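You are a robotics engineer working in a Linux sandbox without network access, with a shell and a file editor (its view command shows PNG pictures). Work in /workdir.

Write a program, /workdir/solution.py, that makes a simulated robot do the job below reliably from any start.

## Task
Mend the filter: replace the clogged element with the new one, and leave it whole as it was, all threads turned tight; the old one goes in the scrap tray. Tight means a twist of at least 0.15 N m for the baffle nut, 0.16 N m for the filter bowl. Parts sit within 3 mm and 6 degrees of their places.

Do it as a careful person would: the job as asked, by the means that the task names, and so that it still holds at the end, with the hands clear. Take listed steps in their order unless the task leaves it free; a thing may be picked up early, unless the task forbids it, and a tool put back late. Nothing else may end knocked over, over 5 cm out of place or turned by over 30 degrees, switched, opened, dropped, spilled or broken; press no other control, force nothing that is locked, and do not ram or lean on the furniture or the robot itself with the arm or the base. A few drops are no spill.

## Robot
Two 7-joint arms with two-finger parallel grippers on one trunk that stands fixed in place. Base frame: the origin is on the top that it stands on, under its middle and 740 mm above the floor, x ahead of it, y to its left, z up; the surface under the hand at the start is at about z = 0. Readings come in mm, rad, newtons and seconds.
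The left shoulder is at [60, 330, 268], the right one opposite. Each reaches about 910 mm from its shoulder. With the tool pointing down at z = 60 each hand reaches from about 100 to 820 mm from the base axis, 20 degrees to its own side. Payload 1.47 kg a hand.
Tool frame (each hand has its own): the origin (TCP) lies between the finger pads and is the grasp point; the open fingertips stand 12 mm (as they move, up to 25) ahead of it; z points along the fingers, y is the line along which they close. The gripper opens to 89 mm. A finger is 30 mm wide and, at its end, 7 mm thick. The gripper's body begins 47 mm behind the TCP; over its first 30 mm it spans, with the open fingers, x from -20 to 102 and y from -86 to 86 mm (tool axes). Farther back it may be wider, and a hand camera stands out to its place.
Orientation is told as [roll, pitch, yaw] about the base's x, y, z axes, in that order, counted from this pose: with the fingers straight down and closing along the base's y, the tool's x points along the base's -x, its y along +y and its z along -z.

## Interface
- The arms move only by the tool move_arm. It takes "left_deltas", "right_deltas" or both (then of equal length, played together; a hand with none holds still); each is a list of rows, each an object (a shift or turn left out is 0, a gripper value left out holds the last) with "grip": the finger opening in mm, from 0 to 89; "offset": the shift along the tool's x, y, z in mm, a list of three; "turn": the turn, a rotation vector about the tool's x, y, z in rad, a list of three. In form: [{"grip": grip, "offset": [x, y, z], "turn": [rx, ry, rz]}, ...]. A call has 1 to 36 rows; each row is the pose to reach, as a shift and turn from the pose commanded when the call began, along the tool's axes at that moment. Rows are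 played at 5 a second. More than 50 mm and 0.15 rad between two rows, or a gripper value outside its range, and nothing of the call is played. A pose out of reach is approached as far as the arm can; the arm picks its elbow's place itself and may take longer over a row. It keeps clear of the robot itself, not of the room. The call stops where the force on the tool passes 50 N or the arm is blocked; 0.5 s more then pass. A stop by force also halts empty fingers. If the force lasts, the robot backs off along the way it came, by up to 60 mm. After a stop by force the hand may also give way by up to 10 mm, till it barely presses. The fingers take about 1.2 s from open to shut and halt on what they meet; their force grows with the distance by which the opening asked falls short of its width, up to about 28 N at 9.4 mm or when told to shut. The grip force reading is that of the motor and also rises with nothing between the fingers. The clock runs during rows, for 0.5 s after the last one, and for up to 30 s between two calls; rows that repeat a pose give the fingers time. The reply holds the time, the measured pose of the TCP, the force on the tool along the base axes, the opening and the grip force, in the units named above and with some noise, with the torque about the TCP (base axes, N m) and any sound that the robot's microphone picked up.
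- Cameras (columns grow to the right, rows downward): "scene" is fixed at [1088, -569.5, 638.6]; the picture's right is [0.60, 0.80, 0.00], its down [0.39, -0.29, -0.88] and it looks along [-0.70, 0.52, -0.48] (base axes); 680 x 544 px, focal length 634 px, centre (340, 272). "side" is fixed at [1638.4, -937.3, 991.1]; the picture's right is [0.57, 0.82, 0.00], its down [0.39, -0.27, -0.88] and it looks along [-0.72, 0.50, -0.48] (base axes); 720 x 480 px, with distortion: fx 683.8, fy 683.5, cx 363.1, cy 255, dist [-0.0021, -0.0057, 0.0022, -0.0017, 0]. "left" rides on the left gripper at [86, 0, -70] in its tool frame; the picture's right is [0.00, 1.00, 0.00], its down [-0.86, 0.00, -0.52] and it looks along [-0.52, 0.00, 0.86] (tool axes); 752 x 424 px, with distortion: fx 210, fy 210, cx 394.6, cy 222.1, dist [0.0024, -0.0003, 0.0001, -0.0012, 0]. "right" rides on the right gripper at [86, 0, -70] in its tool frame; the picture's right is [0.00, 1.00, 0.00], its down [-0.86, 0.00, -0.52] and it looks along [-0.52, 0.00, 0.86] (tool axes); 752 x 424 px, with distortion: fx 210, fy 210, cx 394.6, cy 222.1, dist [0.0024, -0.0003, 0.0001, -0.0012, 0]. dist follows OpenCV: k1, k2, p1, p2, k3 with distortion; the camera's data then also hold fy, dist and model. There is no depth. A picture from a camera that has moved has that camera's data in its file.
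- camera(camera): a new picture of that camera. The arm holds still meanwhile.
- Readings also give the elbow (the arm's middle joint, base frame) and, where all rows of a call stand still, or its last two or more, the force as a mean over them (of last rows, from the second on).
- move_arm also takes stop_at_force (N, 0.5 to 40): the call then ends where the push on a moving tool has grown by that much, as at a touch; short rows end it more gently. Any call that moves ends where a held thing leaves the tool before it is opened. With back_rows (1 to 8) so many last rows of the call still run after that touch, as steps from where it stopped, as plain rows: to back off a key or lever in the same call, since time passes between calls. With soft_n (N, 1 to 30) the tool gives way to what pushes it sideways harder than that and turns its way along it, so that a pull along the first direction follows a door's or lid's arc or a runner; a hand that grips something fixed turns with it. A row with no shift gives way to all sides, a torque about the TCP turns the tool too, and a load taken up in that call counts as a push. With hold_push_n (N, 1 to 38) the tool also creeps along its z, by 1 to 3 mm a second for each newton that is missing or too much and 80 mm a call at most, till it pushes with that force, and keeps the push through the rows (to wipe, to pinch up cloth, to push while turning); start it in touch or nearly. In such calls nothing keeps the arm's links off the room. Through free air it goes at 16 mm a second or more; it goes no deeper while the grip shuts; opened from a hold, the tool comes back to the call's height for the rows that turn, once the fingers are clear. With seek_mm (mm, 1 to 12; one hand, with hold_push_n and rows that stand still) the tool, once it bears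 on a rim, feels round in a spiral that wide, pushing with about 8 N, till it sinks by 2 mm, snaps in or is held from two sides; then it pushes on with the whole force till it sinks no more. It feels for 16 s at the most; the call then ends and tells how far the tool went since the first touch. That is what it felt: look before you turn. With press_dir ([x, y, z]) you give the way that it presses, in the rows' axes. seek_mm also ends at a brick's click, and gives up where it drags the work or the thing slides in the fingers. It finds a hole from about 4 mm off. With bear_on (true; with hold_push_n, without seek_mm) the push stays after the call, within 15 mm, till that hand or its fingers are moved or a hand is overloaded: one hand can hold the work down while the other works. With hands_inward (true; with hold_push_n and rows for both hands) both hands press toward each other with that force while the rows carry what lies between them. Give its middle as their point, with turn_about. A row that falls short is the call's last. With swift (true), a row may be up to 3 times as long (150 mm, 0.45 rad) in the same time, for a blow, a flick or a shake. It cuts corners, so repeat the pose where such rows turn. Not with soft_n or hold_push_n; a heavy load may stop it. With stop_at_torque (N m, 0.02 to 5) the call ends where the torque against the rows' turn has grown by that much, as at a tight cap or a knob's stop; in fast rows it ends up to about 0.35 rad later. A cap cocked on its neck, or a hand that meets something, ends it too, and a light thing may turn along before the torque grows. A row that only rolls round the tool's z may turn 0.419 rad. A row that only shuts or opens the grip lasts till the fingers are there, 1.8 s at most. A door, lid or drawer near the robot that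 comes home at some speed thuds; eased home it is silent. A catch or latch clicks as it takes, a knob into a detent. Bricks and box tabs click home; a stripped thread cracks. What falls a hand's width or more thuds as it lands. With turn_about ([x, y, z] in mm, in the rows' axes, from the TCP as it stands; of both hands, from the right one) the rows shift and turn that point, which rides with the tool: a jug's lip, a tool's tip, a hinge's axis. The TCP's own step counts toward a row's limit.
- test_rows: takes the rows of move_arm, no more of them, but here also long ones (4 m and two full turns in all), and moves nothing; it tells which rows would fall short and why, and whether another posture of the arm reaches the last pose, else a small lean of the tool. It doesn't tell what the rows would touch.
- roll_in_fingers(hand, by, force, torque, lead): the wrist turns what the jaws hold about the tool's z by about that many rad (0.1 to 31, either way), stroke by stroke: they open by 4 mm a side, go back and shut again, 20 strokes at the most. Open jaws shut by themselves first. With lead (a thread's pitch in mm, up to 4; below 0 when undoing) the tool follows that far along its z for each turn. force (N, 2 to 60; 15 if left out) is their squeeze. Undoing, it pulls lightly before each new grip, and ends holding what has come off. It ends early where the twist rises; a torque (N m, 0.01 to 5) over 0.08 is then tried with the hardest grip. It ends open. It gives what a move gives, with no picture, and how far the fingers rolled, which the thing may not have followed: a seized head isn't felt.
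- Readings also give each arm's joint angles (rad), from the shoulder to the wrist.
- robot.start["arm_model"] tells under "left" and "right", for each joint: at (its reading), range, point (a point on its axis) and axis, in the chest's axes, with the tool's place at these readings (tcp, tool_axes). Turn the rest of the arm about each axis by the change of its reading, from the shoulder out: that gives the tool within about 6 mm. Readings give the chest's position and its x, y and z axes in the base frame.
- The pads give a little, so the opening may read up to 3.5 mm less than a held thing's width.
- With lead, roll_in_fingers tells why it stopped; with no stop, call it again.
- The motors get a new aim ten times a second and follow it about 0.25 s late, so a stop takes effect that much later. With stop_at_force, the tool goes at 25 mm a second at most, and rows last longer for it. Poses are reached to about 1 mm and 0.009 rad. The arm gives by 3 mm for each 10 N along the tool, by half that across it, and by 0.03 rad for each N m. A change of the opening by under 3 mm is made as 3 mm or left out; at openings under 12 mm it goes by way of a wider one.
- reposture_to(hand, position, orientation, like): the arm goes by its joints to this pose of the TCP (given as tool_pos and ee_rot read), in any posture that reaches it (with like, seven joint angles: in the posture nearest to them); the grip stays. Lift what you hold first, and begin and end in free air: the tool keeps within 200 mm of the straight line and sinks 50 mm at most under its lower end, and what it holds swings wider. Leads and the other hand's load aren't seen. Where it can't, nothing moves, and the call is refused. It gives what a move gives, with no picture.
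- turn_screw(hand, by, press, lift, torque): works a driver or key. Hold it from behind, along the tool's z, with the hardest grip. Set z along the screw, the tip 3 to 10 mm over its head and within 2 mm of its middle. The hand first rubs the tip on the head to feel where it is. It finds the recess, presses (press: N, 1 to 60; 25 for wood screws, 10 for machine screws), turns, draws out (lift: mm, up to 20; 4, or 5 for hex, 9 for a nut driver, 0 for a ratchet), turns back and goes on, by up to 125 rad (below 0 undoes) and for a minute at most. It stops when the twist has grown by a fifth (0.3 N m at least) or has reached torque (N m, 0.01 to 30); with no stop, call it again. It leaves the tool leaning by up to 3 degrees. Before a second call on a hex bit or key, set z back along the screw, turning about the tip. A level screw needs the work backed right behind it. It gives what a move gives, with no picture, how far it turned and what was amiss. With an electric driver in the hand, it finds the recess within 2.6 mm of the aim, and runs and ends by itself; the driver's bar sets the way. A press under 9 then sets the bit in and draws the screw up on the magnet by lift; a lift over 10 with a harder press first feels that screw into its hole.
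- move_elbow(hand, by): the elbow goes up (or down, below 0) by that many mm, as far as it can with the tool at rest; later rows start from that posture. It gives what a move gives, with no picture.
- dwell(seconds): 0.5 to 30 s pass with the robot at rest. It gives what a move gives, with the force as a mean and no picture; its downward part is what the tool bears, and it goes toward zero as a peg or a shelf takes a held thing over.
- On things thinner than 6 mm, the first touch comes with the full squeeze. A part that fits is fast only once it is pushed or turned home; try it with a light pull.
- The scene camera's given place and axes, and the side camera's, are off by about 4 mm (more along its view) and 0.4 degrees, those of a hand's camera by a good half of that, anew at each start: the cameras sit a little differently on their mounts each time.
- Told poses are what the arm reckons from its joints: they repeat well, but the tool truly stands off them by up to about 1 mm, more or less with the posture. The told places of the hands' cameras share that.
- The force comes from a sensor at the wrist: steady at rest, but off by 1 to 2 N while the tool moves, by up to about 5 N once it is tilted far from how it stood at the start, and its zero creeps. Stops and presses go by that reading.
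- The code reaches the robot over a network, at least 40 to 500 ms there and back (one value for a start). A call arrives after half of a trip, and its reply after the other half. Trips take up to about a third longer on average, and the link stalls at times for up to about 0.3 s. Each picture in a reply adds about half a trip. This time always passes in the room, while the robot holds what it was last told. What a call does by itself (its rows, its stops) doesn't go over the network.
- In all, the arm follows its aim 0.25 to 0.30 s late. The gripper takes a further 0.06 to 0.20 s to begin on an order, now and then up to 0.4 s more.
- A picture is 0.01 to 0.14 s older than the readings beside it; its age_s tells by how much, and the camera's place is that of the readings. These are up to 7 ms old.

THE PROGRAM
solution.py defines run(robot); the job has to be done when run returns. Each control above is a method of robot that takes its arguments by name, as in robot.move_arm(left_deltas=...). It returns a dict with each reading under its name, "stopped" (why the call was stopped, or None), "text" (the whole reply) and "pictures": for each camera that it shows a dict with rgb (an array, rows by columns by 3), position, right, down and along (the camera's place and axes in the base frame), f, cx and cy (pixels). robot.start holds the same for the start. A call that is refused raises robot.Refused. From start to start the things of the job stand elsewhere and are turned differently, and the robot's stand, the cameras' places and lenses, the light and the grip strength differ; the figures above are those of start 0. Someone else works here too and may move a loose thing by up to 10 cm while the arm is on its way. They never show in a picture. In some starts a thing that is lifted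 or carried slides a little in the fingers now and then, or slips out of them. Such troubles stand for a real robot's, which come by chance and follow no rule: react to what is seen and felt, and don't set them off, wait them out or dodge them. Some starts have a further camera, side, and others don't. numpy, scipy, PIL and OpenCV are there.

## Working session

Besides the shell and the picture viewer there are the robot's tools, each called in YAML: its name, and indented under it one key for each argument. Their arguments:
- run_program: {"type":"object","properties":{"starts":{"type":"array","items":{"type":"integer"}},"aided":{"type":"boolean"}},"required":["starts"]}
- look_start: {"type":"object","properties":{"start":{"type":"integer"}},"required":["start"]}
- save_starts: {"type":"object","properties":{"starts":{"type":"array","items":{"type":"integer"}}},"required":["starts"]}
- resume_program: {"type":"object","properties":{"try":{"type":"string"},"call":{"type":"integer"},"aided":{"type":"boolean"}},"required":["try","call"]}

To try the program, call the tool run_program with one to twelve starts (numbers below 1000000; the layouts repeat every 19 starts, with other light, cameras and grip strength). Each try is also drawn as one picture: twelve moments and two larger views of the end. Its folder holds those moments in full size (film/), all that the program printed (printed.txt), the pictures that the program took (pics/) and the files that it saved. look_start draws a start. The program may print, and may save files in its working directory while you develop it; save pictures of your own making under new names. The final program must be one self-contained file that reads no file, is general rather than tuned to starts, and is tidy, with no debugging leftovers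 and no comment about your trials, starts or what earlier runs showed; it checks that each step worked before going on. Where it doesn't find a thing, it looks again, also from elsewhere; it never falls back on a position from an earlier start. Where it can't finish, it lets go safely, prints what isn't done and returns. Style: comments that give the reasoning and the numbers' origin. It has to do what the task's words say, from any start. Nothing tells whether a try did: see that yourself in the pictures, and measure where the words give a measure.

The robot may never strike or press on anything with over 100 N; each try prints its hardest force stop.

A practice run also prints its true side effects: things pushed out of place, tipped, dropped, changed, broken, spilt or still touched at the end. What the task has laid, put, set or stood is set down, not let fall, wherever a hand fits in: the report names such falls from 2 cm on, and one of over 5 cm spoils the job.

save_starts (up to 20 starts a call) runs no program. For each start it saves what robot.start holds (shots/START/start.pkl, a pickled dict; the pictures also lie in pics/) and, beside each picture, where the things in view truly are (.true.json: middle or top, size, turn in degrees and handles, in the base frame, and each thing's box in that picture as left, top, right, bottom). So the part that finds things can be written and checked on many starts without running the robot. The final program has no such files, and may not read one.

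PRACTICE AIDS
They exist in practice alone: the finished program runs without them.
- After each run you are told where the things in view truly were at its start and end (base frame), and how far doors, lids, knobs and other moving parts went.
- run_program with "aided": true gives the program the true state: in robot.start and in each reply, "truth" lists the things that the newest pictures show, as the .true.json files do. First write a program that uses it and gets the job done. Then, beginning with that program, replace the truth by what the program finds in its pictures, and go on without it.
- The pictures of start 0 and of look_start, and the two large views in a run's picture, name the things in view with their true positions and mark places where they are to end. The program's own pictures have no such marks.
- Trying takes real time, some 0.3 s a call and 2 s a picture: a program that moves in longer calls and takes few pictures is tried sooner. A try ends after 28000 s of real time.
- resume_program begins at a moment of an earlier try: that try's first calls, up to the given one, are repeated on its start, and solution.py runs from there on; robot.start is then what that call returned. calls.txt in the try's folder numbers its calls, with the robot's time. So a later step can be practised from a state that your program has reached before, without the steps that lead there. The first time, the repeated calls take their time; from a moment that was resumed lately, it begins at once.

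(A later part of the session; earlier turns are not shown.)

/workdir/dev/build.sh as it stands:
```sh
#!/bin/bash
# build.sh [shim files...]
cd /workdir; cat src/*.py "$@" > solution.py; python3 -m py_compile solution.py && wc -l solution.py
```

```bash
cd /workdir && cat src/d_view.py src/e_eyes.py; cat dev/shim.py dev/drops.py dev/sum.sh
```

```text
# ---------------------------------------------------------------------------------------------------------------------
# Seeing
# ---------------------------------------------------------------------------------------------------------------------

def sample(image, pixels):
    """An image's values at any array of pixel places, and 0 outside it. (remap limits the length of a row.)"""
    count = pixels[..., 0].size
    flat = np.zeros((-(-count // 1000) * 1000, 2), np.float32)
    flat[:count] = pixels.reshape(-1, 2)
    values = cv2.remap(image, flat.reshape(-1, 1000, 2), None, cv2.INTER_LINEAR)
    return values.reshape(-1, *image.shape[2:])[:count].reshape(pixels.shape[:-1] + image.shape[2:])


class View:
    """A hand camera's picture, in log colours relative to the grey bench so that light and colour cast drop out."""

    def __init__(self, picture, arm):
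        self.position = np.array(picture["position"], float)
        self.axes = np.array([picture[name] for name in ("right", "down", "along")])
        self.focal = np.array([picture["f"], picture.get("fy", picture["f"])])
        self.centre = np.array([picture["cx"], picture["cy"]])
        self.dist = picture.get("dist", np.zeros(5))
        self.mount = arm.mount
        rgb = np.asarray(picture["rgb"], np.float32) + 1
        self.clear = np.pad(np.ones(np.subtract(rgb.shape[:2], 4), np.float32), 2)    # 0 where nothing can be seen
        self.hide_hand(arm)
        # Most of what lies ahead between the shoulders is bare bench.
        pixels = self.project(grid((440, 0), 320, 12)[:, :3])
        bench = sample(rgb, pixels)[sample(self.clear, pixels) > 0.99]
        if len(bench) < 100:
            bench = rgb[self.clear > 0][::50]
        grey = np.median(bench / bench[:, 1:2], axis=0) * np.median(bench[:, 1])
        # The 0.15 keeps the grain of black things small.
        self.colour = cv2.GaussianBlur(np.log(rgb / grey + 0.15).astype(np.float32), (0, 0), 0.8)
        # The change over three pixels, which is about the width of a blurred edge.
        self.slopes = [cv2.Sobel(self.colour, -1, *order, scale=3 / 8) for order in ((1, 0), (0, 1))]

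    def project(self, points, mount_change=0.0):
        mount = self.mount + mount_change
        axes = Rotation.from_rotvec(mount[3:]).as_matrix() @ self.axes
        local = (points - self.position - mount[:3] @ self.axes) @ axes.T
        x, y = np.moveaxis(local[..., :2] / np.maximum(local[..., 2:], 1), -1, 0).clip(-3, 3)
        k1, k2, p1, p2, k3 = self.dist
        r2 = x * x + y * y
        gain = 1 + r2 * (k1 + r2 * (k2 + r2 * k3))
        return self.centre + self.focal * np.stack([x * gain + 2 * p1 * x * y + p2 * (r2 + 2 * x * x),
                                                    y * gain + 2 * p2 * x * y + p1 * (r2 + 2 * y * y)], axis=-1)

    def hide(self, points):
        """Leaves the convex body with these points out of all matching."""
        points = points[(points - self.position) @ self.axes[2] > 1]
        if len(points) > 2:
            cv2.fillConvexPoly(self.clear, cv2.convexHull(self.project(points).round().astype(np.int32)), 0)

    def hide_hand(self, arm):
        half, tip = arm.width / 2, tip_reach(arm.width)
        # A finger's sections from tip to root, as (inner y, outer y, z), and then the palm.
        cuts = [(half, half + 8, tip + 1), (half, half + 14, tip - 22), (half, half + 27, tip - 42),
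                (min(half, 25), half + 45, -50)]
        blocks = [[(x, side * y, z) for x in (-17, 17) for inner, outer, z in pair for y in (inner - 1, outer + 1)]
                  for side in (-1, 1) for pair in zip(cuts, cuts[1:])]
        blocks.append([(x, y, z) for x in (-20, 31) for y in (-60, 60) for z in (-47, -65)])
        for block in blocks:
            self.hide(arm.pos + np.array(block) @ arm.axes.T)

    def shows_bench(self, points):
        """Whether each point is in sight and as grey as the bench; floor and walls are 0.3 or more off grey."""
        pixels = self.project(points)
        return (sample(self.clear, pixels) > 0.99) & (np.ptp(sample(self.colour, pixels), axis=-1) < 0.15)


def grid(centre, reach, step, z=0.0, yaws=(0,), tilt=0.0):
    """Poses on a square grid."""
    x, y = (np.arange(middle - reach, middle + reach + 1, step) for middle in centre[:2])
    return np.stack(np.meshgrid(x, y, z, yaws, tilt), axis=-1).reshape(-1, 5).astype(float)


def squash(values):
    """Limits values to 1 either way, so that many faint edges outweigh one glaring one."""
    return values / np.sqrt(1 + values * values)


def strength(change):
    """How strong a change of colour is. Hue counts more than brightness, which shadows change too."""
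    return squash(np.linalg.norm(change @ np.array([[1, 1, 1], [-3, 0, 3], [-2, 4, -2]]).T / 0.9, axis=-1))


def rough_scores(thing, views, poses):
    """For each pose, how well the colours a step inside and outside of the thing's patches differ as they should."""
    total, seen = np.zeros((2, len(poses)))
    for points, colour in thing.patches:
        points = points[::max(len(points) // 12, 1)]
        spokes = points - points.mean(axis=0)
        step = 1.1 * thing.step * unit(spokes)
        inner = placed(points - np.where(abs(step) < abs(spokes), step, spokes), poses)
        outer = placed(points + step, poses)
        for view in views:
            image = np.dstack([view.colour @ colour, view.clear]).astype(np.float32)
            inside, outside = sample(image, view.project(inner)), sample(image, view.project(outer))
            clear = inside[..., 1] * outside[..., 1]
            total += np.mean(clear * squash(inside[..., 0] - outside[..., 0]), axis=1)
            seen += np.mean(clear, axis=1)
    # A guess that is mostly hidden must not win on the few points that show.
    return total / np.maximum(seen + 0.1 * len(thing.patches), len(thing.patches))


OUTLINE_POINTS = 48


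def outline(view, patch, pose):
    """Evenly spaced points of a patch on its outline in a picture, with the inward direction at each."""
    pixels = view.project(placed(patch, pose)).astype(np.float32)
    hull = cv2.convexHull(pixels, returnPoints=False)[:, 0]
    hull = np.r_[hull, hull[0]]
    sides = np.diff(pixels[hull], axis=0)
    gone = np.r_[0, np.cumsum(np.linalg.norm(sides, axis=1) + 1e-3)]
    marks = np.interp((np.arange(OUTLINE_POINTS) + 0.5) / OUTLINE_POINTS * gone[-1], gone, np.arange(len(hull)))
    side, share = marks.astype(int), marks[:, None] % 1
    points = patch[hull[side]] * (1 - share) + patch[hull[side + 1]] * share
    return points, unit(sides[side] @ [[0, 1], [-1, 0]] + 1e-6)


def edge_matcher(thing, view, values, steps):
    """A function that tells, for trial changes of the values, how sharp and how rightly coloured the outline is.

    The values are the thing's pose and a change of the camera's mount; a change is counted in these steps. The outline
    is drawn once and taken to move in proportion, so that hundreds of trials cost little.
    """
    points, inward = (np.vstack(x) for x in zip(*[outline(view, patch, values) for patch, _ in thing.patches]))
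    colours = np.repeat([colour for _, colour in thing.patches], OUTLINE_POINTS, axis=0)
    pixels = np.array([view.project(placed(points, v), v[5:]) for v in (values, *(values + steps / 100))])
    clear = sample(view.clear, pixels[0]) > 0.99
    pixels, inward, colours = pixels[:, clear], inward[clear], colours[clear]

    def match(changes):
        there = pixels[0] + np.tensordot(changes, 100 * (pixels[1:] - pixels[0]), 1)
        x, y = (sample(slope, there) for slope in view.slopes)
        across, along = x * inward[:, :1] + y * inward[:, 1:], x * inward[:, 1:] - y * inward[:, :1]
        return strength(across) - strength(along), squash(np.einsum("tpc,pc->tp", across, colours))

    return match if clear.any() else None


def fit(thing, views, guess, spread, passes=2):
    """Fits a thing's outline to the edges in the views, near a guess that may be off by about its spread.

    Trials are drawn round the best so far and narrowed to their best tenth. Five spreads free the pose, and six more
    the camera's mount. Gives the values and a score: about 0.4 to 0.8 on the thing, under 0.35 on others.
    """
    guess, spread = (np.pad(np.array(x, float), (0, 11 - len(x))) for x in (guess, spread))
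    steps = np.diag(spread)[spread > 0]
    best, scatter = np.zeros(len(steps)), np.eye(len(steps))
    random = np.random.default_rng(0)
    for _ in range(passes):
        anchor = best
        matchers = [m for m in (edge_matcher(thing, view, guess + anchor @ steps, steps) for view in views) if m]
        if not matchers:
            return guess, 0.0
        scatter = scatter + 0.02 * np.eye(len(steps))
        for _ in range(7):
            trials = random.multivariate_normal(best, scatter, 400)
            sharp, coloured = (np.hstack(x) for x in zip(*[match(trials - anchor) for match in matchers]))
            # An edge of the wrong colour still draws the outline, since what lies behind a thing isn't always bench.
            merit = np.mean(sharp + np.maximum(coloured, 0), axis=1) - 0.004 * np.sum(trials ** 2, axis=1)
            chosen = np.argsort(-merit)[:40]
            best, scatter = trials[chosen].mean(axis=0), 0.8 * np.cov(trials[chosen].T) + 0.2 * scatter
    evidence = (sharp + coloured)[chosen[0]] / 2
    return guess + best @ steps, evidence.sum() / max(len(evidence), 0.83 * OUTLINE_POINTS * len(thing.patches))


def search(thing, views, guesses, turn):
    """Fits the most promising of many guesses, which are a turn apart in yaw; gives the best pose and its score."""
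    if not len(guesses):
        return None, 0.0
    scores = np.hstack([rough_scores(thing, views, some) for some in np.array_split(guesses, len(guesses) // 8000 + 1)])
    found = []
    for _ in range(8):
        guess = guesses[np.argmax(scores)]
        values, score = fit(thing, views, guess, 0.6 * np.array([thing.step, thing.step, 0, turn, 0]))
        found.append((values[:5], score))
        near = np.linalg.norm(guesses[:, :2] - guess[:2], axis=1) < 2.5 * thing.step
        scores[near & (abs(wrap(guesses[:, 3] - guess[3])) <= 1.5 * turn)] = -1
    return max(found, key=lambda result: result[1])


# ======== practice shim ========
import pickle, time, builtins, traceback, functools
_run = run
_LOG = open('log.txt', 'w')
def log(*a): builtins.print(*a, file=_LOG, flush=True)
def print(*a): builtins.print(*a); log(*a)
SHOTS = []; JOB = []
def _fmt(x):
    if isinstance(x, Thing): return x.name
    if isinstance(x, Arm): return x.side
    if isinstance(x, (np.ndarray, float)): return str(np.round(x, 2).tolist())
    if isinstance(x, tuple) and len(x) < 3: return '(' + ','.join(map(_fmt, x)) + ')'
    return str(x)[:60] if isinstance(x, (str, int, bool, np.bool_, type(None))) else '_'
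def _trace(cls, name, before=False):
    f = getattr(cls, name)
    def g(self, *a, **k):
        if before: log('>>', name, *map(_fmt, a))
        t = time.process_time(); r = f(self, *a, **k)
        if not before: log('--', name, *map(_fmt, a), '->', _fmt(r if name != 'plan' or r is None else r[1]), f'cpu {time.process_time() - t:.1f}')
        return r
    setattr(cls, name, g)
for n in ('set_aside', 'scrap', 'mount', 'pick', 'take_off', 'put_down', 'survey', 'locate', 'back_off'): _trace(Job, n, True)
for n in ('in_hand', 'height_of', 'roll', 'review'): _trace(Job, n)
for n in ('plan', 'touch', 'go_to'): _trace(Arm, n)
_fit, _search = fit, search
_depth = [0]
def fit(thing, views, guess, spread, passes=2):
    r = _fit(thing, views, guess, spread, passes)
    if not _depth[0]: log('   fit', thing.name, _fmt(r[0][:len(spread)]), 'd', _fmt(r[0][:3] - np.array(guess)[:3]), f's={r[1]:.2f}')
    return r
def search(thing, views, guesses, turn):
    _depth[0] = 1; r = _search(thing, views, guesses, turn); _depth[0] = 0
    log('   search', thing.name, len(guesses), _fmt(r[0]), f's={r[1]:.2f}'); return r
_look = Job.look
def look(self, arm):
    ask = self.link.ask
    def spy(c, **k):
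        r = ask(c, **k)
        import sys
        SHOTS.append(dict(tag=sys._getframe(3).f_code.co_name, pic=r['pictures'][arm.side], cam=arm.side, side=arm.side, pos=arm.pos, axes=arm.axes, width=arm.width, mount=arm.mount, held=arm.held and arm.held.name, truth={t['name']: t for t in r.get('truth', [])}, places={t.name: p for t, p in self.bench.places.items()}))
        log('   shot', len(SHOTS) - 1); return r
    self.link.ask = spy
    try: return _look(self, arm)
    finally: del self.link.ask
Job.look = look
_move = Link.move
def move(self, control, **k):
    r = _move(self, control, **k)
    for a in JOB[0].arms:
        if a.side + '_deltas' in k or k.get('hand') == a.side:
            extra = [l[:150] for l in r['text'].split('\n') if not l.startswith(('left_', 'right_', 'chest', 'time_s', 'left joints', 'right joints'))]
            p = a.pose
            log(f"  {r['time_s']} {a.side[0]} {control[:4]} {np.round(p[:3], 1).tolist()} roll={p[3] - a.bearing(p):.2f} t={p[4]:.2f} w={a.width} F={r[a.side + '_force']} J={np.round(a.read('joint angles')[[0, 2, 4]], 1).tolist()}", extra or '')
    return r
Link.move = move
_lower_on = Job.lower_on
def lower_on(self, arm, part, pose, gripped):
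    _lower_on(self, arm, part, pose, gripped)
    log('   SLIDE', part.name, _fmt(self.in_hand(arm, gripped + 3 * UP, (0.3, 0.3, 5)) - gripped), 'high', _fmt(arm.pos[2] - pose[2] - part.rest))
Job.lower_on = lower_on
_trace(Arm, 'unwind', True)
_init = Job.__init__
def init(self, robot): JOB.append(self); _init(self, robot)
Job.__init__ = init
def run(robot):
    try:
        _run(robot)
        if 'after' in globals(): after(JOB[0], robot)
    except Exception:
        print(traceback.format_exc()[-900:])
    finally:
        log('CPU', time.process_time()); pickle.dump(SHOTS, open('shots.pkl', 'wb'))


# forced drops in mid-carry
_travel = Arm.travel
DROPS = {}
def travel(self, way, width):
    if 'rng' not in DROPS:
        DROPS['rng'] = rng = np.random.default_rng(int(self.link.robot.start['left_tool_pos'][0] * 10 + self.link.robot.start['right_tool_pos'][2] * 1000))
        DROPS['todo'] = [DROP_PARTS[i] for i in rng.permutation(len(DROP_PARTS))[:DROP_COUNT]]
    rng = DROPS['rng']
    if self.held and self.held in DROPS['todo'] and (self.held in (OLD, NEW) or self.held not in DROPS and rng.random() < .5 or self.held in DROPS):
        part = self.held
        DROPS['todo'].remove(part)
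        poses = self.spaced(way, 30, 0.13, ease=True)
        k = int(len(poses) * rng.uniform(0.15, 0.7))
        rows = self.rows_to(poses[:k + 4][:30])
        rows[min(k, len(rows) - 2)]['grip'] = part.width + 10
        rows += [dict(rows[-1], grip=part.width + 10)] * 2 + [dict(rows[-1], grip=0)] * 3
        try: self.play(rows)
        finally:
            self.link.robot.dwell(seconds=2)
            t = [t for t in self.link.robot.camera(camera='scene').get('truth', []) if t['name'] == part.name]
            print('DROPPED', part.name, 'from', np.round(poses[min(k + 1, len(poses) - 1)][:3]), 'to', t and (t[0]['centre'], t[0]['tilt']))
    if self.held: DROPS[self.held] = 1
    return _travel(self, way, width)
Arm.travel = travel
DROP_PARTS, DROP_COUNT = [GUARD, BOWL, NUT, OLD, NEW], 2
#!/bin/bash
for d in runs/$1_*; do echo == $d; grep -E "${2:-no plan|try [1-9]|tilt 0.[1-9]|tilt -|TROUBLE|MOVED|leant|snap|thud|REFUSED|DONE|Error|high|left the|out of reach}" $d/log.txt | cut -c1-${3:-200}; done
```

```bash
cd /workdir && cat dev/v.py dev/show.py dev/data.py; ls dev runs | head -150
```

```text
import sys, os
sys.path.insert(0,'/workdir/dev')
from data import *
import glob as _g
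from types import SimpleNamespace as NS
exec('\n'.join(open(f).read() for f in sorted(_g.glob('/workdir/src/[a-f]_*.py'))))
np.set_printoptions(precision=1, suppress=True, linewidth=200)
THINGS={k.name:k for k in (GUARD,BOWL,NUT,OLD,NEW,TRAY,FILTER,LEAFLET)}
def armof(s): return NS(pos=s['pos'],axes=s['axes'],width=s['width'],mount=s['mount'])
def view(s):
    v=View(s['pic'],armof(s))
    if 'leaflet' in s['places']: v.hide(placed(SHEET,s['places']['leaflet']))
    return v
def jobof(s):
    j=Job.__new__(Job); j.bench=Bench(); j.bench.places={THINGS[n]:np.array(p) for n,p in s['places'].items()}; return j
def foot(s, kind):
    t=s['truth'][kind.name]; return np.array(t['centre'],float)-UP*kind.height/2
def crop(s, p, half, size=240, v=None):
    v=v or view(s); c=v.project(np.array(p,float))
    k=size/2/(half*v.focal[0]/max((p-v.position)@v.axes[2],20))
    M=np.array([[k,0,size/2-k*c[0]],[0,k,size/2-k*c[1]]])
    img=(np.exp(v.colour)-0.15).clip(0,3)**0.8*130
    return cv2.warpAffine(img.astype(np.float32),M,(size,size),flags=cv2.INTER_CUBIC).clip(0,255).astype(np.uint8).copy(), M
def draw(s, thing, pose, half, size=300, v=None):
    v=v or view(s); pose=np.pad(np.array(pose,float),(0,11-len(pose)))
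    c=placed(np.vstack([p for p,_ in thing.patches]),pose); c=(c.max(0)+c.min(0))/2
    im,M=crop(s,c,half,size,v=v)
    for p,_ in thing.patches:
        b,n=outline(v,p,pose); px=v.project(placed(b,pose),pose[5:]); ok=sample(v.clear,px)>.99
        for q,o in zip(px@M[:,:2].T+M[:,2],ok):
            cv2.circle(im,tuple(q.round().astype(int)),1,(255,255,0) if o else (255,0,0),-1)
    return im
import sys; sys.path.insert(0,'dev')
from data import *
name, shots = next(load(sys.argv[1]))
ims=[]
for i in map(int, sys.argv[2].split(',')):
    im=np.array(shots[i]['pic']['rgb']).copy(); cv2.putText(im,f"{i} {shots[i]['tag']}",(5,20),0,0.6,(255,255,0),1); ims.append(im)
sheet(ims, 2)
import pickle, glob, numpy as np, cv2
def load(pattern):
    for d in sorted(glob.glob(f'/workdir/runs/{pattern}/shots.pkl')):
        yield d.split('/')[-2], pickle.load(open(d,'rb'))
def sheet(ims, cols, out='/workdir/pics/m.png', scale=1, rgb=True):
    ims=[cv2.resize(i,None,fx=scale,fy=scale,interpolation=cv2.INTER_AREA if scale<1 else cv2.INTER_CUBIC) if scale!=1 else i for i in ims]
    ims=[np.dstack([i]*3) if i.ndim==2 else i for i in ims]
    h=max(i.shape[0] for i in ims);w=max(i.shape[1] for i in ims)
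    W=np.zeros((h*-(-len(ims)//cols),w*cols,3),np.uint8)
    for k,i in enumerate(ims): W[k//cols*h:k//cols*h+i.shape[0],k%cols*w:k%cols*w+i.shape[1]]=np.clip(i,0,255)
    cv2.imwrite(out,W[...,::-1] if rgb else W)
dev:
a.png
after_break.py
aid_job.py
b.png
build.sh
data.py
drops.py
exp_goto.py
exp_reach.py
exp_torque.py
geo.py
inhand.py
lib0.py
mosaic.py
old
ortho.py
ortho2.py
plan.py
shim.py
show.py
src_024
sum.sh
t_old.py
v.py

runs:
002_start0
003_start0
004_start0
005_start0
006_start0
007_start0
008_start0
009_start0
010_start0
011_start0
012_start3
012_start8
013_start8
014_start3
014_start8
015_start13
015_start3
016_start3
017_start1
017_start16
017_start18
017_start6
018_start1
018_start13
018_start16
018_start17
018_start18
018_start6
019_start19
019_start21
019_start22
019_start23
019_start24
019_start26
019_start27
019_start28
020_start41
020_start44
020_start46
020_start48
020_start49
020_start50
020_start51
020_start52
020_start53
020_start54
020_start55
020_start56
021_start57
021_start63
021_start65
021_start74
021_start75
022_start41
022_start57
022_start63
022_start65
022_start74
022_start75
023_start75
024_start76
024_start77
024_start78
024_start79
024_start80
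024_start81
024_start82
024_start83
024_start84
024_start85
024_start86
024_start87
025_start79
025_start83
026_start107
026_start108
026_start109
026_start110
026_start111
026_start88
026_start89
026_start90
026_start91
026_start92
026_start93
026_start94
027_start76
027_start77
027_start78
027_start79
027_start80
027_start81
027_start82
027_start83
027_start88
027_start89
027_start93
027_start94
```

```bash
cd /workdir && dev/build.sh && cp -r src dev/src_027 && grep -n "snap\|left the tool\|50 N" runs/027_start81/log.txt | cut -c1-260 | head -8; echo; awk '/>> mount bowl guard/{f=1} f' runs/027_start81/log.txt | sed 's/, .stops so far.*//' | cut -c1-230 | tail -40
```

```text
1138 solution.py
446:  990.5 l move [601.5, 57.0, 137.0] roll=3.14 t=0.01 w=47.6 F=[-8.6, 4.5, 19.1] J=[0.3, 0.2, -0.1] ['heard: snap']
447:  992.3 l move [600.8, 57.0, 137.5] roll=3.14 t=0.00 w=46.8 F=[0.7, -0.6, 0.6] J=[0.3, 0.2, -0.1] ['stopped in row 2 (left hand): the held thing left the tool; the commanded pose is now the measured one']
449:  994.7 l move [596.1, 59.2, 151.2] roll=3.14 t=-0.03 w=46.8 F=[-0.1, 0.0, 0.2] J=[0.3, 0.2, -0.1] ['stops so far: 1, the hardest at 50 N', 'stopped in row 4 (left hand): the force on the tool passed its limit at 50 N (the readings are from after the stop)
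451:  999.4 l move [375.4, 177.5, 539.7] roll=3.15 t=0.00 w=88.9 F=[0.1, -0.6, -0.3] J=[0.2, 0.2, 0.0] ['stops so far: 1, the hardest at 50 N']

  953.8 l move [601.3, 256.3, 121.2] roll=3.14 t=0.00 w=78.5 F=[0.2, -0.4, -0.1] J=[0.0, 0.1, -0.1] 
   shot 43
   fit bowl guard [601.88, 256.36, 0.0, 0.0, 0.0] d [0.12, 0.08, 0.0] s=0.56
  955.3 l move [601.9, 256.5, 106.6] roll=3.14 t=-0.00 w=78.5 F=[0.0, -0.5, 0.0] J=[0.0, 0.1, -0.1] 
  958.4 l move [601.8, 256.0, 65.8] roll=3.14 t=-0.00 w=78.5 F=[0.1, -0.7, -0.1] J=[0.0, 0.1, -0.1] 
  960.2 l move [601.8, 256.1, 66.1] roll=3.14 t=-0.00 w=54.1 F=[0.0, -0.5, 0.1] J=[0.0, 0.1, -0.1] 
   shot 44
   fit bowl guard [601.34, 255.78] d [-0.32, -0.34, 0.0] s=0.36
-- in_hand left [0.0, 0.0, 66.0] (2.5,2.5) -> [-0.28, 0.38, 66.0] cpu 0.1
  963.3 l move [602.2, 256.5, 186.0] roll=3.14 t=-0.00 w=54.1 F=[0.0, -0.4, -0.6] J=[0.0, 0.1, -0.0] 
-- plan _ 127.0 54.3 -> [600.55, 57.01, 116.0, 2.67, 0.0] cpu 0.0
  966.6 l move [600.4, 56.9, 242.9] roll=3.14 t=0.01 w=54.1 F=[0.0, -0.4, -0.5] J=[0.3, 0.3, -0.1] 
  967.9 l move [600.1, 57.3, 222.0] roll=3.14 t=-0.00 w=54.1 F=[0.1, -0.4, -0.4] J=[0.3, 0.3, -0.1] 
  974.2 l move [601.4, 56.4, 117.4] roll=3.14 t=-0.00 w=54.1 F=[0.3, -0.4, 0.3] J=[0.3, 0.2, -0.2] ["stopped in row 28 (left hand): the force on the tool changed by as much as was asked; the commanded pose now lies on the row's li
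-- touch [600.55, 57.01, 116.0, 2.67, 0.0] 117.0 -> 0.4 cpu 0.0
   shot 45
   fit bowl guard [600.93, 56.57, 51.51] d [0.01, 0.2, 3.11] s=0.18
-- in_hand left [-0.28, 0.38, 69.0] _ -> [-0.37, 0.19, 65.89] cpu 0.1
   SLIDE bowl guard [-0.09, -0.18, -0.11] high 0.4
  975.9 l move [600.6, 57.1, 117.5] roll=3.14 t=-0.00 w=65.5 F=[0.3, -0.4, 0.0] J=[0.3, 0.2, -0.2] 
  977.3 l move [600.6, 56.9, 146.3] roll=3.14 t=0.00 w=65.5 F=[-0.1, -0.4, -0.2] J=[0.3, 0.2, -0.1] 
  978.7 l move [600.7, 56.8, 146.4] roll=3.14 t=0.00 w=46.8 F=[0.1, -0.5, -0.3] J=[0.3, 0.2, -0.1] 
  979.7 l move [599.9, 57.3, 139.7] roll=3.14 t=0.00 w=46.8 F=[-0.1, -0.4, 0.3] J=[0.3, 0.2, -0.1] 
  980.8 l move [600.3, 57.1, 138.5] roll=3.14 t=0.00 w=46.8 F=[-0.2, -0.5, 1.0] J=[0.3, 0.2, -0.1] 
  981.8 l move [600.6, 56.9, 138.4] roll=3.14 t=0.00 w=46.8 F=[-0.5, -0.1, 3.1] J=[0.3, 0.2, -0.1] 
  982.8 l move [601.0, 56.6, 138.5] roll=3.14 t=0.00 w=46.8 F=[-1.1, 0.1, 4.6] J=[0.3, 0.2, -0.1] 
  983.9 l move [601.1, 56.6, 138.4] roll=3.14 t=0.00 w=47.3 F=[-1.8, 0.3, 7.3] J=[0.3, 0.2, -0.1] 
  984.9 l move [601.1, 56.6, 138.3] roll=3.14 t=0.00 w=47.3 F=[-2.8, 0.8, 8.8] J=[0.3, 0.2, -0.1] 
  985.9 l move [601.2, 56.6, 138.1] roll=3.14 t=0.01 w=47.6 F=[-4.5, 1.6, 11.9] J=[0.3, 0.2, -0.2] 
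  986.9 l move [601.2, 56.5, 138.0] roll=3.14 t=0.00 w=48.1 F=[-5.5, 2.1, 13.5] J=[0.3, 0.2, -0.2] 
  988.0 l move [601.3, 56.7, 138.0] roll=3.14 t=0.00 w=48.1 F=[-6.4, 2.6, 15.1] J=[0.3, 0.2, -0.2] 
  989.0 l move [601.3, 56.6, 137.8] roll=3.14 t=0.01 w=48.4 F=[-8.0, 3.5, 18.0] J=[0.3, 0.2, -0.2] 
  990.5 l move [601.5, 57.0, 137.0] roll=3.14 t=0.01 w=47.6 F=[-8.6, 4.5, 19.1] J=[0.3, 0.2, -0.1] ['heard: snap']
  992.3 l move [600.8, 57.0, 137.5] roll=3.14 t=0.00 w=46.8 F=[0.7, -0.6, 0.6] J=[0.3, 0.2, -0.1] ['stopped in row 2 (left hand): the held thing left the tool; the commanded pose is now the measured one']
  993.3 l move [600.8, 57.1, 137.5] roll=3.14 t=0.00 w=46.8 F=[8.2, -4.7, -13.7] J=[0.3, 0.2, -0.1] 
  994.7 l move [596.1, 59.2, 151.2] roll=3.14 t=-0.03 w=46.8 F=[-0.1, 0.0, 0.2] J=[0.3, 0.2, -0.1] ['stops so far: 1, the hardest at 50 N', 'stopped in row 4 (left hand): the force on the tool passed its limit at 50 N (the reading
The filter is mended.
  999.4 l move [375.4, 177.5, 539.7] roll=3.15 t=0.00 w=88.9 F=[0.1, -0.6, -0.3] J=[0.2, 0.2, 0.0] ['stops so far: 1, the hardest at 50 N']
-- go_to [375.74, 178.98, 540.0] 540.0 3.14 -> True cpu 0.0
CPU 23.723898722
```

run_program:
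  starts: [200,201,202,203]

```text
start 200: the program ran to its end; ended at 889 s after 188 calls; force stops 0; side effects: none; picture: runs/028_start200/film.png
truly, at the start (base frame, mm): new element middle [378.0, -82.0, 17.0], turned 87.0 degrees; baffle nut middle [243.0, -111.0, 103.0], turned -45.0 degrees; filter bowl middle [243.0, -111.0, 101.0], turned -45.0 degrees; bowl guard middle [243.0, -111.0, 82.0], turned -45.0 degrees; clogged element middle [243.0, -111.0, 79.0], turned -45.0 degrees; filter scrap top [137.0, 87.0, 4.0], turned -84.0 degrees; leaflet middle [586.0, 61.0, 133.0], turned -31.0 degrees
truly, at the end (base frame, mm): new element middle [243.0, -111.0, 79.0], turned 100.0 degrees; baffle nut middle [243.0, -111.0, 103.0], turned 97.0 degrees; filter bowl middle [243.0, -111.0, 101.0], turned 136.0 degrees; bowl guard middle [243.0, -111.0, 82.0], turned -45.0 degrees; clogged element middle [136.0, 88.0, 21.0], turned -70.0 degrees; filter scrap top [137.0, 87.0, 4.0], turned -84.0 degrees
The filter is mended.

start 201: the program ran to its end; ended at 960 s after 189 calls; force stops 0; side effects: none; picture: runs/028_start201/film.png
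truly, at the start (base frame, mm): new element middle [403.0, -256.0, 17.0], turned 147.0 degrees; baffle nut middle [313.0, -182.0, 103.0], turned -45.0 degrees; filter bowl middle [313.0, -182.0, 101.0], turned -45.0 degrees; bowl guard middle [313.0, -182.0, 82.0], turned -45.0 degrees; clogged element middle [313.0, -182.0, 79.0], turned -45.0 degrees; filter scrap top [179.0, -48.0, 4.0], turned -19.0 degrees; leaflet middle [540.0, -8.0, 133.0], turned -48.0 degrees; scrap tray middle [179.0, -48.0, 15.0], turned -19.0 degrees
truly, at the end (base frame, mm): new element middle [313.0, -181.0, 79.0], turned -177.0 degrees; baffle nut middle [313.0, -182.0, 103.0], turned 83.0 degrees; filter bowl middle [313.0, -182.0, 101.0], turned 136.0 degrees; bowl guard middle [313.0, -182.0, 82.0], turned -45.0 degrees; clogged element middle [177.0, -48.0, 21.0], turned -8.0 degrees; filter scrap top [179.0, -48.0, 4.0], turned -19.0 degrees
The filter is mended.

start 202: the program ran to its end; ended at 919 s after 195 calls; force stops 0; side effects: none; picture: runs/028_start202/film.png
truly, at the start (base frame, mm): new element middle [623.0, -99.0, 17.0], turned -146.0 degrees; baffle nut middle [500.0, -57.0, 103.0], turned 0.0 degrees; filter bowl middle [500.0, -57.0, 101.0], turned 0.0 degrees; bowl guard middle [500.0, -57.0, 82.0], turned 0.0 degrees; filter scrap top [206.0, -23.0, 4.0], turned -13.0 degrees; leaflet middle [582.0, 218.0, 133.0], turned 8.0 degrees; scrap tray middle [206.0, -23.0, 15.0], turned -13.0 degrees
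truly, at the end (base frame, mm): new element middle [501.0, -57.0, 79.0], turned -137.0 degrees; baffle nut middle [500.0, -57.0, 103.0], turned 153.0 degrees; filter bowl middle [500.0, -57.0, 101.0], turned 4.0 degrees; bowl guard middle [500.0, -57.0, 82.0], turned 1.0 degrees; clogged element middle [200.0, -24.0, 21.0], turned 32.0 degrees; filter scrap top [206.0, -23.0, 4.0], turned -13.0 degrees
The filter is mended.

start 203: the program ran to its end; ended at 964 s after 243 calls; force stops 0; side effects: none; picture: runs/028_start203/film.png
truly, at the start (base frame, mm): new element middle [457.0, -343.0, 17.0], turned 13.0 degrees; baffle nut middle [207.0, -217.0, 103.0], turned -45.0 degrees; filter bowl middle [207.0, -217.0, 101.0], turned -45.0 degrees; bowl guard middle [207.0, -217.0, 82.0], turned -45.0 degrees; clogged element middle [207.0, -217.0, 79.0], turned -45.0 degrees; filter scrap top [104.0, 102.0, 4.0], turned -67.0 degrees; leaflet middle [511.0, -69.0, 133.0], turned -32.0 degrees
truly, at the end (base frame, mm): new element middle [207.0, -217.0, 79.0], turned -20.0 degrees; baffle nut middle [207.0, -217.0, 103.0], turned 120.0 degrees; filter bowl middle [207.0, -217.0, 101.0], turned -20.0 degrees; bowl guard middle [207.0, -217.0, 82.0], turned -46.0 degrees; clogged element middle [103.0, 102.0, 21.0], turned -34.0 degrees; filter scrap top [104.0, 102.0, 4.0], turned -67.0 degrees
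The filter is mended.
```

```bash
cd /workdir && awk '/>> take_off . filter bowl|>> take_off .* filter bowl/{f=1} f' runs/027_start78/log.txt | sed "s/'stops so far[^']*',\?//" | cut -c1-330 | head -42; echo ......; grep -n -B8 -A3 "passed its limit" runs/027_start76/log.txt | sed "s/'stops so far[^']*',\?//" | cut -c1-200 | head -30
```

```text
>> take_off left filter bowl 0.0
-- plan _ 77.0 72.4 -> [600.47, 57.5, 125.0, 2.67, 0.0] cpu 0.0
  68.0 l move [600.1, 58.1, 201.9] roll=3.15 t=0.00 w=71.6 F=[0.1, 0.1, 0.0] J=[1.0, -0.7, 0.4] 
  69.2 l move [600.3, 57.7, 179.6] roll=3.14 t=-0.01 w=71.6 F=[0.2, 0.2, 0.0] J=[1.0, -0.7, 0.4] 
  71.0 l move [600.3, 57.7, 179.5] roll=3.14 t=-0.01 w=23.6 F=[0.3, 0.2, 0.1] J=[1.0, -0.7, 0.4] 
  72.9 l move [600.5, 56.5, 163.3] roll=3.14 t=0.01 w=23.6 F=[0.3, 0.6, 0.5] J=[1.0, -0.7, 0.4] ["stopped in row 7 (left hand): the force on the tool changed by as much as was asked; the commanded pose now lies on the row's line, as far along as th"]
-- touch [600.47, 57.5, 125.0, 2.67, 0.0] 163.5 -> -0.2 cpu 0.0
  73.9 l move [600.6, 58.1, 169.5] roll=3.15 t=-0.00 w=23.6 F=[0.7, 0.2, 0.2] J=[1.0, -0.7, 0.4] 
-- height_of left filter bowl [600.47, 57.5, 125.0, 2.67, 0.0] 11 -> -0.2 cpu 0.0
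  75.7 l move [600.6, 58.1, 169.5] roll=3.15 t=0.00 w=72.0 F=[0.7, 0.1, 0.2] J=[1.0, -0.7, 0.4] 
  79.0 l move [600.0, 57.3, 124.2] roll=3.15 t=0.00 w=72.0 F=[0.2, 0.0, -0.5] J=[1.0, -0.7, 0.4] 
  80.8 l move [600.2, 56.8, 124.5] roll=3.14 t=0.00 w=46.0 F=[0.0, 0.1, 0.2] J=[1.0, -0.7, 0.4] 
  144.4 l roll [600.3, 56.8, 129.9] roll=6.46 t=0.00 w=68.0 F=[0.4, 0.2, 0.0] J=[1.0, -0.7, 0.5] ['fingers rolled: -12.758', 'strokes: 6']
-- roll left filter bowl -31 30 -> (12.76,) cpu 0.0
  229.4 l roll [600.0, 57.2, 133.5] roll=4.54 t=0.01 w=68.8 F=[0.2, 0.0, 0.1] J=[0.6, -0.2, 0.1] ['fingers rolled: -10.664', 'strokes: 8']
-- roll left filter bowl -31 30 -> (10.66,) cpu 0.0
  269.0 l roll [601.8, 58.6, 135.5] roll=4.41 t=0.02 w=68.8 F=[0.0, 0.1, 0.0] J=[0.6, -0.1, 0.1] ['fingers rolled: -1.78', 'strokes: 5', 'stopped: it turns too hard, or the strokes slip, at about 0.91 N m']
-- roll left filter bowl -31 30 -> (1.78,it turns too hard, or the strokes slip, at about 0.91 N m) cpu 0.0
  316.1 l roll [615.4, 103.3, 137.4] roll=4.05 t=0.02 w=0.0 F=[-0.1, 0.0, -0.3] J=[0.5, -0.1, 0.0] ['fingers rolled: -3.7', 'strokes: 3', 'stopped: the grip shut on nothing']
-- roll left filter bowl -31 55 -> (3.7,the grip shut on nothing) cpu 0.0
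  318.2 l roll [615.4, 103.3, 137.5] roll=4.05 t=0.02 w=0.0 F=[-0.3, 0.1, -0.2] J=[0.5, -0.1, 0.0] ['fingers rolled: 0.0', 'strokes: 0', 'stopped: the jaws are shut, and hold nothing']
-- roll left filter bowl -31 55 -> (0.0,the jaws are shut, and hold nothing) cpu 0.0
  320.3 l roll [615.4, 103.3, 137.5] roll=4.05 t=0.02 w=0.0 F=[-0.1, 0.1, 0.0] J=[0.5, -0.1, 0.0] ['fingers rolled: 0.0', 'strokes: 0', 'stopped: the jaws are shut, and hold nothing']
-- roll left filter bowl -31 55 -> (0.0,the jaws are shut, and hold nothing) cpu 0.0
  322.4 l roll [615.4, 103.3, 137.4] roll=4.05 t=0.02 w=0.0 F=[0.0, 0.1, -0.2] J=[0.5, -0.1, 0.0] ['fingers rolled: 0.0', 'strokes: 0', 'stopped: the jaws are shut, and hold nothing']
-- roll left filter bowl -31 55 -> (0.0,the jaws are shut, and hold nothing) cpu 0.0
  324.6 l roll [615.4, 103.3, 137.5] roll=4.05 t=0.02 w=0.0 F=[-0.4, 0.0, -0.2] J=[0.5, -0.1, 0.0] ['fingers rolled: 0.0', 'strokes: 0', 'stopped: the jaws are shut, and hold nothing']
-- roll left filter bowl -31 55 -> (0.0,the jaws are shut, and hold nothing) cpu 0.0
  326.7 l roll [615.4, 103.3, 137.5] roll=4.05 t=0.02 w=0.0 F=[-0.2, 0.1, 0.0] J=[0.5, -0.1, 0.0] ['fingers rolled: 0.0', 'strokes: 0', 'stopped: the jaws are shut, and hold nothing']
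-- roll left filter bowl -31 55 -> (0.0,the jaws are shut, and hold nothing) cpu 0.0
Setback: the filter bowl doesn't come off its thread.
>> back_off
  328.1 l move [615.4, 103.3, 137.5] roll=4.05 t=0.02 w=14.0 F=[0.0, 0.1, 0.1] J=[0.5, -0.1, 0.0] 
  330.7 l move [615.4, 104.0, 249.4] roll=4.05 t=0.02 w=14.0 F=[-0.2, -0.1, -0.4] J=[0.4, -0.1, 0.0] 
>> set_aside filter bowl
>> locate filter bowl
>> take_off left filter bowl 0.0
-- plan _ 77.0 72.4 -> [600.47, 57.5, 125.0, 2.67, 0.0] cpu 0.0
  334.0 l move [601.1, 57.3, 202.5] roll=3.14 t=-0.00 w=71.6 F=[0.0, -0.3, 0.0] J=[0.4, 0.1, -0.1] 
  335.2 l move [599.6, 57.6, 179.5] roll=3.14 t=-0.00 w=71.6 F=[-0.4, -0.1, -0.3] J=[0.4, 0.1, -0.1] 
  337.0 l move [599.7, 57.7, 179.8] roll=3.14 t=0.00 w=24.8 F=[-0.1, 0.4, -0.1] J=[0.4, 0.1, -0.0] 
  338.5 l move [600.8, 57.5, 168.9] roll=3.14 t=-0.00 w=24.8 F=[-0.2, 0.4, 1.4] J=[0.4, 0.1, -0.1] ["stopped in row 5 (left hand): the force on the tool changed by as much as was asked; the commanded pose now lies on the row's line, as far along as th"]
......
579-  1155.2 r move [501.7, -55.8, 135.8] roll=3.14 t=0.00 w=48.0 F=[-3.6, -2.1, 14.2] J=[0.5, 0.1, -0.0] 
580-  1156.2 r move [501.5, -55.5, 135.7] roll=3.14 t=0.00 w=48.4 F=[-4.6, -3.6, 16.1] J=[0.5, 0.1, -0.0] 
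581-  1157.3 r move [501.7, -55.8, 135.7] roll=3.14 t=0.00 w=48.8 F=[-5.2, -2.9, 17.6] J=[0.5, 0.1, -0.0] 
582-  1158.3 r move [501.6, -55.6, 135.5] roll=3.14 t=0.01 w=49.1 F=[-5.8, -3.8, 20.7] J=[0.5, 0.1, -0.0] 
583-  1159.4 r move [501.6, -55.6, 135.4] roll=3.14 t=0.01 w=49.1 F=[-6.5, -4.5, 22.5] J=[0.5, 0.1, -0.0] 
584-  1160.4 r move [501.8, -55.7, 135.3] roll=3.14 t=0.00 w=49.7 F=[-8.7, -5.0, 24.7] J=[0.5, 0.1, -0.0] 
585-  1161.5 r move [501.7, -55.4, 135.2] roll=3.14 t=0.01 w=50.4 F=[-9.2, -6.1, 27.9] J=[0.5, 0.1, -0.0] 
586-  1162.5 r move [501.7, -55.3, 135.1] roll=3.14 t=0.01 w=50.4 F=[-10.1, -6.7, 29.8] J=[0.5, 0.1, -0.0] 
587:  1163.6 r move [501.7, -55.4, 136.2] roll=3.14 t=0.00 w=47.2 F=[-1.1, -1.1, 2.6] J=[0.5, 0.1, -0.0] [ 'stopped in row 2 (right hand): the force on the tool passed its limit at 50 N (the readings 
588-  1164.7 r move [501.9, -55.3, 136.1] roll=3.14 t=0.00 w=47.2 F=[-1.5, -1.5, 5.3] J=[0.5, 0.1, -0.0] []
589-  1165.7 r move [501.9, -55.2, 136.0] roll=3.14 t=0.00 w=47.2 F=[-2.5, -2.0, 7.1] J=[0.5, 0.1, -0.0] []
590-  1166.8 r move [501.9, -55.1, 135.9] roll=3.14 t=0.00 w=47.6 F=[-4.3, -3.1, 10.7] J=[0.5, 0.1, -0.0] []
```

```bash
cd /workdir && for d in runs/024_* runs/026_* runs/027_*; do echo -n "$d: "; grep -E "^-- roll .* -31" $d/log.txt | sed -E 's/-- roll (left|right) (filter|baffle) //; s/cpu.*//; s/-31 //; s/it has come off.*\)/OFF)/' | cut -c1-60 | tr '\n' ' '; echo; done | cut -c1-330
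```

```text
runs/024_start76: bowl 30 -> (12.24,)  bowl 30 -> (9.43,OFF)  nut 30 -> (15.9,)  nut 30 -> (12.57,)  nut 30 -> (9.43,OFF)  
runs/024_start77: bowl 30 -> (12.93,)  bowl 30 -> (6.34,it turns too hard, or the strokes slip, at  bowl 55 -> (0.54,the twist at the wrist rose to the torque a bowl 55 -> (8.73,OFF)  nut 30 -> (16.06,)  nut 30 -> (15.71,)  nut 30 -> (6.28,OFF)  
runs/024_start78: bowl 30 -> (12.76,)  bowl 30 -> (9.27,OFF)  nut 30 -> (15.71,)  nut 30 -> (12.57,)  nut 30 -> (12.39,OFF)  
runs/024_start79: bowl 30 -> (13.11,)  bowl 30 -> (10.47,OFF)  nut 30 -> (16.23,)  nut 30 -> (15.71,)  nut 30 -> (6.28,OFF)  
runs/024_start80: bowl 30 -> (12.93,)  bowl 30 -> (9.43,OFF)  nut 30 -> (16.06,)  nut 30 -> (15.71,)  nut 30 -> (6.28,OFF)  
runs/024_start81: bowl 30 -> (12.58,)  bowl 30 -> (6.28,OFF)  nut 30 -> (15.71,)  nut 30 -> (12.57,)  nut 30 -> (9.43,OFF)  
runs/024_start82: bowl 30 -> (13.11,)  bowl 30 -> (6.28,OFF)  nut 30 -> (16.23,)  nut 30 -> (12.57,)  nut 30 -> (9.43,OFF)  
runs/024_start83: bowl 30 -> (12.93,)  bowl 30 -> (6.28,OFF)  nut 30 -> (16.06,)  nut 30 -> (12.57,)  nut 30 -> (9.43,OFF)  
runs/024_start84: bowl 30 -> (12.58,)  bowl 30 -> (10.47,OFF)  nut 30 -> (15.71,)  nut 30 -> (12.57,)  nut 30 -> (9.43,OFF)  
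runs/024_start85: bowl 30 -> (12.76,)  bowl 30 -> (9.25,OFF)  nut 30 -> (15.71,)  nut 30 -> (12.57,)  nut 30 -> (9.43,OFF)  
runs/024_start86: bowl 30 -> (12.93,)  bowl 30 -> (10.8,)  bowl 30 -> (1.92,OFF)  nut 30 -> (16.06,)  nut 30 -> (12.57,)  nut 30 -> (9.43,OFF)  
runs/024_start87: bowl 30 -> (12.93,)  bowl 30 -> (9.44,OFF)  nut 30 -> (16.06,)  nut 30 -> (15.71,)  nut 30 -> (6.28,OFF)  
runs/026_start107: bowl 30 -> (12.24,)  bowl 30 -> (6.81,OFF)  nut 30 -> (15.88,)  nut 30 -> (12.57,)  nut 30 -> (9.43,OFF)  
runs/026_start108: bowl 30 -> (13.11,)  bowl 30 -> (9.43,OFF)  nut 30 -> (16.23,)  nut 30 -> (12.57,)  nut 30 -> (9.43,OFF)  
runs/026_start109: bowl 30 -> (12.93,)  bowl 30 -> (6.28,OFF)  nut 30 -> (16.06,)  nut 30 -> (15.71,)  nut 30 -> (6.28,OFF)  
runs/026_start110: bowl 30 -> (12.58,)  bowl 30 -> (6.28,OFF)  nut 30 -> (15.71,)  nut 30 -> (15.71,)  nut 30 -> (6.28,OFF)  
runs/026_start111: bowl 30 -> (12.76,)  bowl 30 -> (9.27,OFF)  nut 30 -> (15.71,)  nut 30 -> (12.57,)  nut 30 -> (9.43,OFF)  
runs/026_start88: bowl 30 -> (12.06,)  bowl 30 -> (9.6,OFF)  nut 30 -> (12.76,)  nut 30 -> (12.57,)  nut 30 -> (12.57,OFF)  
runs/026_start89: bowl 30 -> (13.11,)  bowl 30 -> (9.44,OFF)  nut 30 -> (16.23,)  nut 30 -> (12.57,)  nut 30 -> (9.6,OFF)  
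runs/026_start90: bowl 30 -> (12.93,)  bowl 30 -> (9.44,OFF)  nut 30 -> (16.06,)  nut 30 -> (12.57,)  nut 30 -> (9.43,OFF)  
runs/026_start91: bowl 30 -> (12.76,)  bowl 30 -> (9.25,OFF)  nut 30 -> (15.71,)  nut 30 -> (12.57,)  nut 30 -> (9.43,OFF)  
runs/026_start92: bowl 30 -> (12.58,)  bowl 30 -> (6.28,OFF)  nut 30 -> (15.71,)  nut 30 -> (12.57,)  nut 30 -> (9.43,OFF)  
runs/026_start93: bowl 30 -> (12.93,)  bowl 30 -> (6.28,OFF)  nut 30 -> (16.06,)  nut 30 -> (12.57,)  nut 30 -> (9.43,OFF)  
runs/026_start94: bowl 30 -> (12.93,)  bowl 30 -> (6.28,OFF)  nut 30 -> (16.06,)  nut 30 -> (15.71,)  nut 30 -> (6.28,OFF)  
runs/027_start76: bowl 30 -> (12.06,)  bowl 30 -> (9.6,OFF)  nut 30 -> (15.9,)  nut 30 -> (15.71,)  nut 30 -> (6.28,OFF)  
runs/027_start77: bowl 30 -> (16.06,)  bowl 30 -> (3.14,OFF)  nut 30 -> (16.06,)  nut 30 -> (15.71,)  nut 30 -> (6.28,OFF)  
runs/027_start78: bowl 30 -> (12.76,)  bowl 30 -> (10.66,)  bowl 30 -> (1.78,it turns too hard, or the strokes slip, at  bowl 55 -> (3.7,the grip shut on nothing)  bowl 55 -> (0.0,the jaws are shut, and hold nothing)  bowl 55 -> (0.0,the jaws are shut, and hold nothing)  bowl 55 -> (0.0,the jaws are shut, and hold nothing)  bowl
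runs/027_start79: bowl 30 -> (13.11,)  bowl 30 -> (9.43,OFF)  nut 30 -> (16.23,)  nut 30 -> (15.71,)  nut 30 -> (6.28,OFF)  
runs/027_start80: bowl 30 -> (12.93,)  bowl 30 -> (9.43,OFF)  nut 30 -> (16.06,)  nut 30 -> (12.57,)  nut 30 -> (9.43,OFF)  
runs/027_start81: bowl 30 -> (12.58,)  bowl 30 -> (9.43,OFF)  nut 30 -> (15.71,)  nut 30 -> (15.71,)  nut 30 -> (6.28,OFF)  
runs/027_start82: bowl 30 -> (13.11,)  bowl 30 -> (9.43,OFF)  nut 30 -> (16.23,)  nut 30 -> (12.57,)  nut 30 -> (9.43,OFF)  
runs/027_start83: bowl 30 -> (12.93,)  bowl 30 -> (6.28,OFF)  nut 30 -> (16.06,)  nut 30 -> (12.57,)  nut 30 -> (9.43,OFF)  
runs/027_start88: bowl 30 -> (12.06,)  bowl 30 -> (9.6,OFF)  nut 30 -> (15.9,)  nut 30 -> (15.71,)  nut 30 -> (6.28,OFF)  
runs/027_start89: bowl 30 -> (13.11,)  bowl 30 -> (10.47,OFF)  nut 30 -> (16.23,)  nut 30 -> (15.71,)  nut 30 -> (6.28,OFF)  
runs/027_start93: 
runs/027_start94: bowl 30 -> (12.93,)  bowl 30 -> (6.28,OFF)  nut 30 -> (16.06,)  nut 30 -> (12.57,)  nut 30 -> (9.43,OFF)  
```

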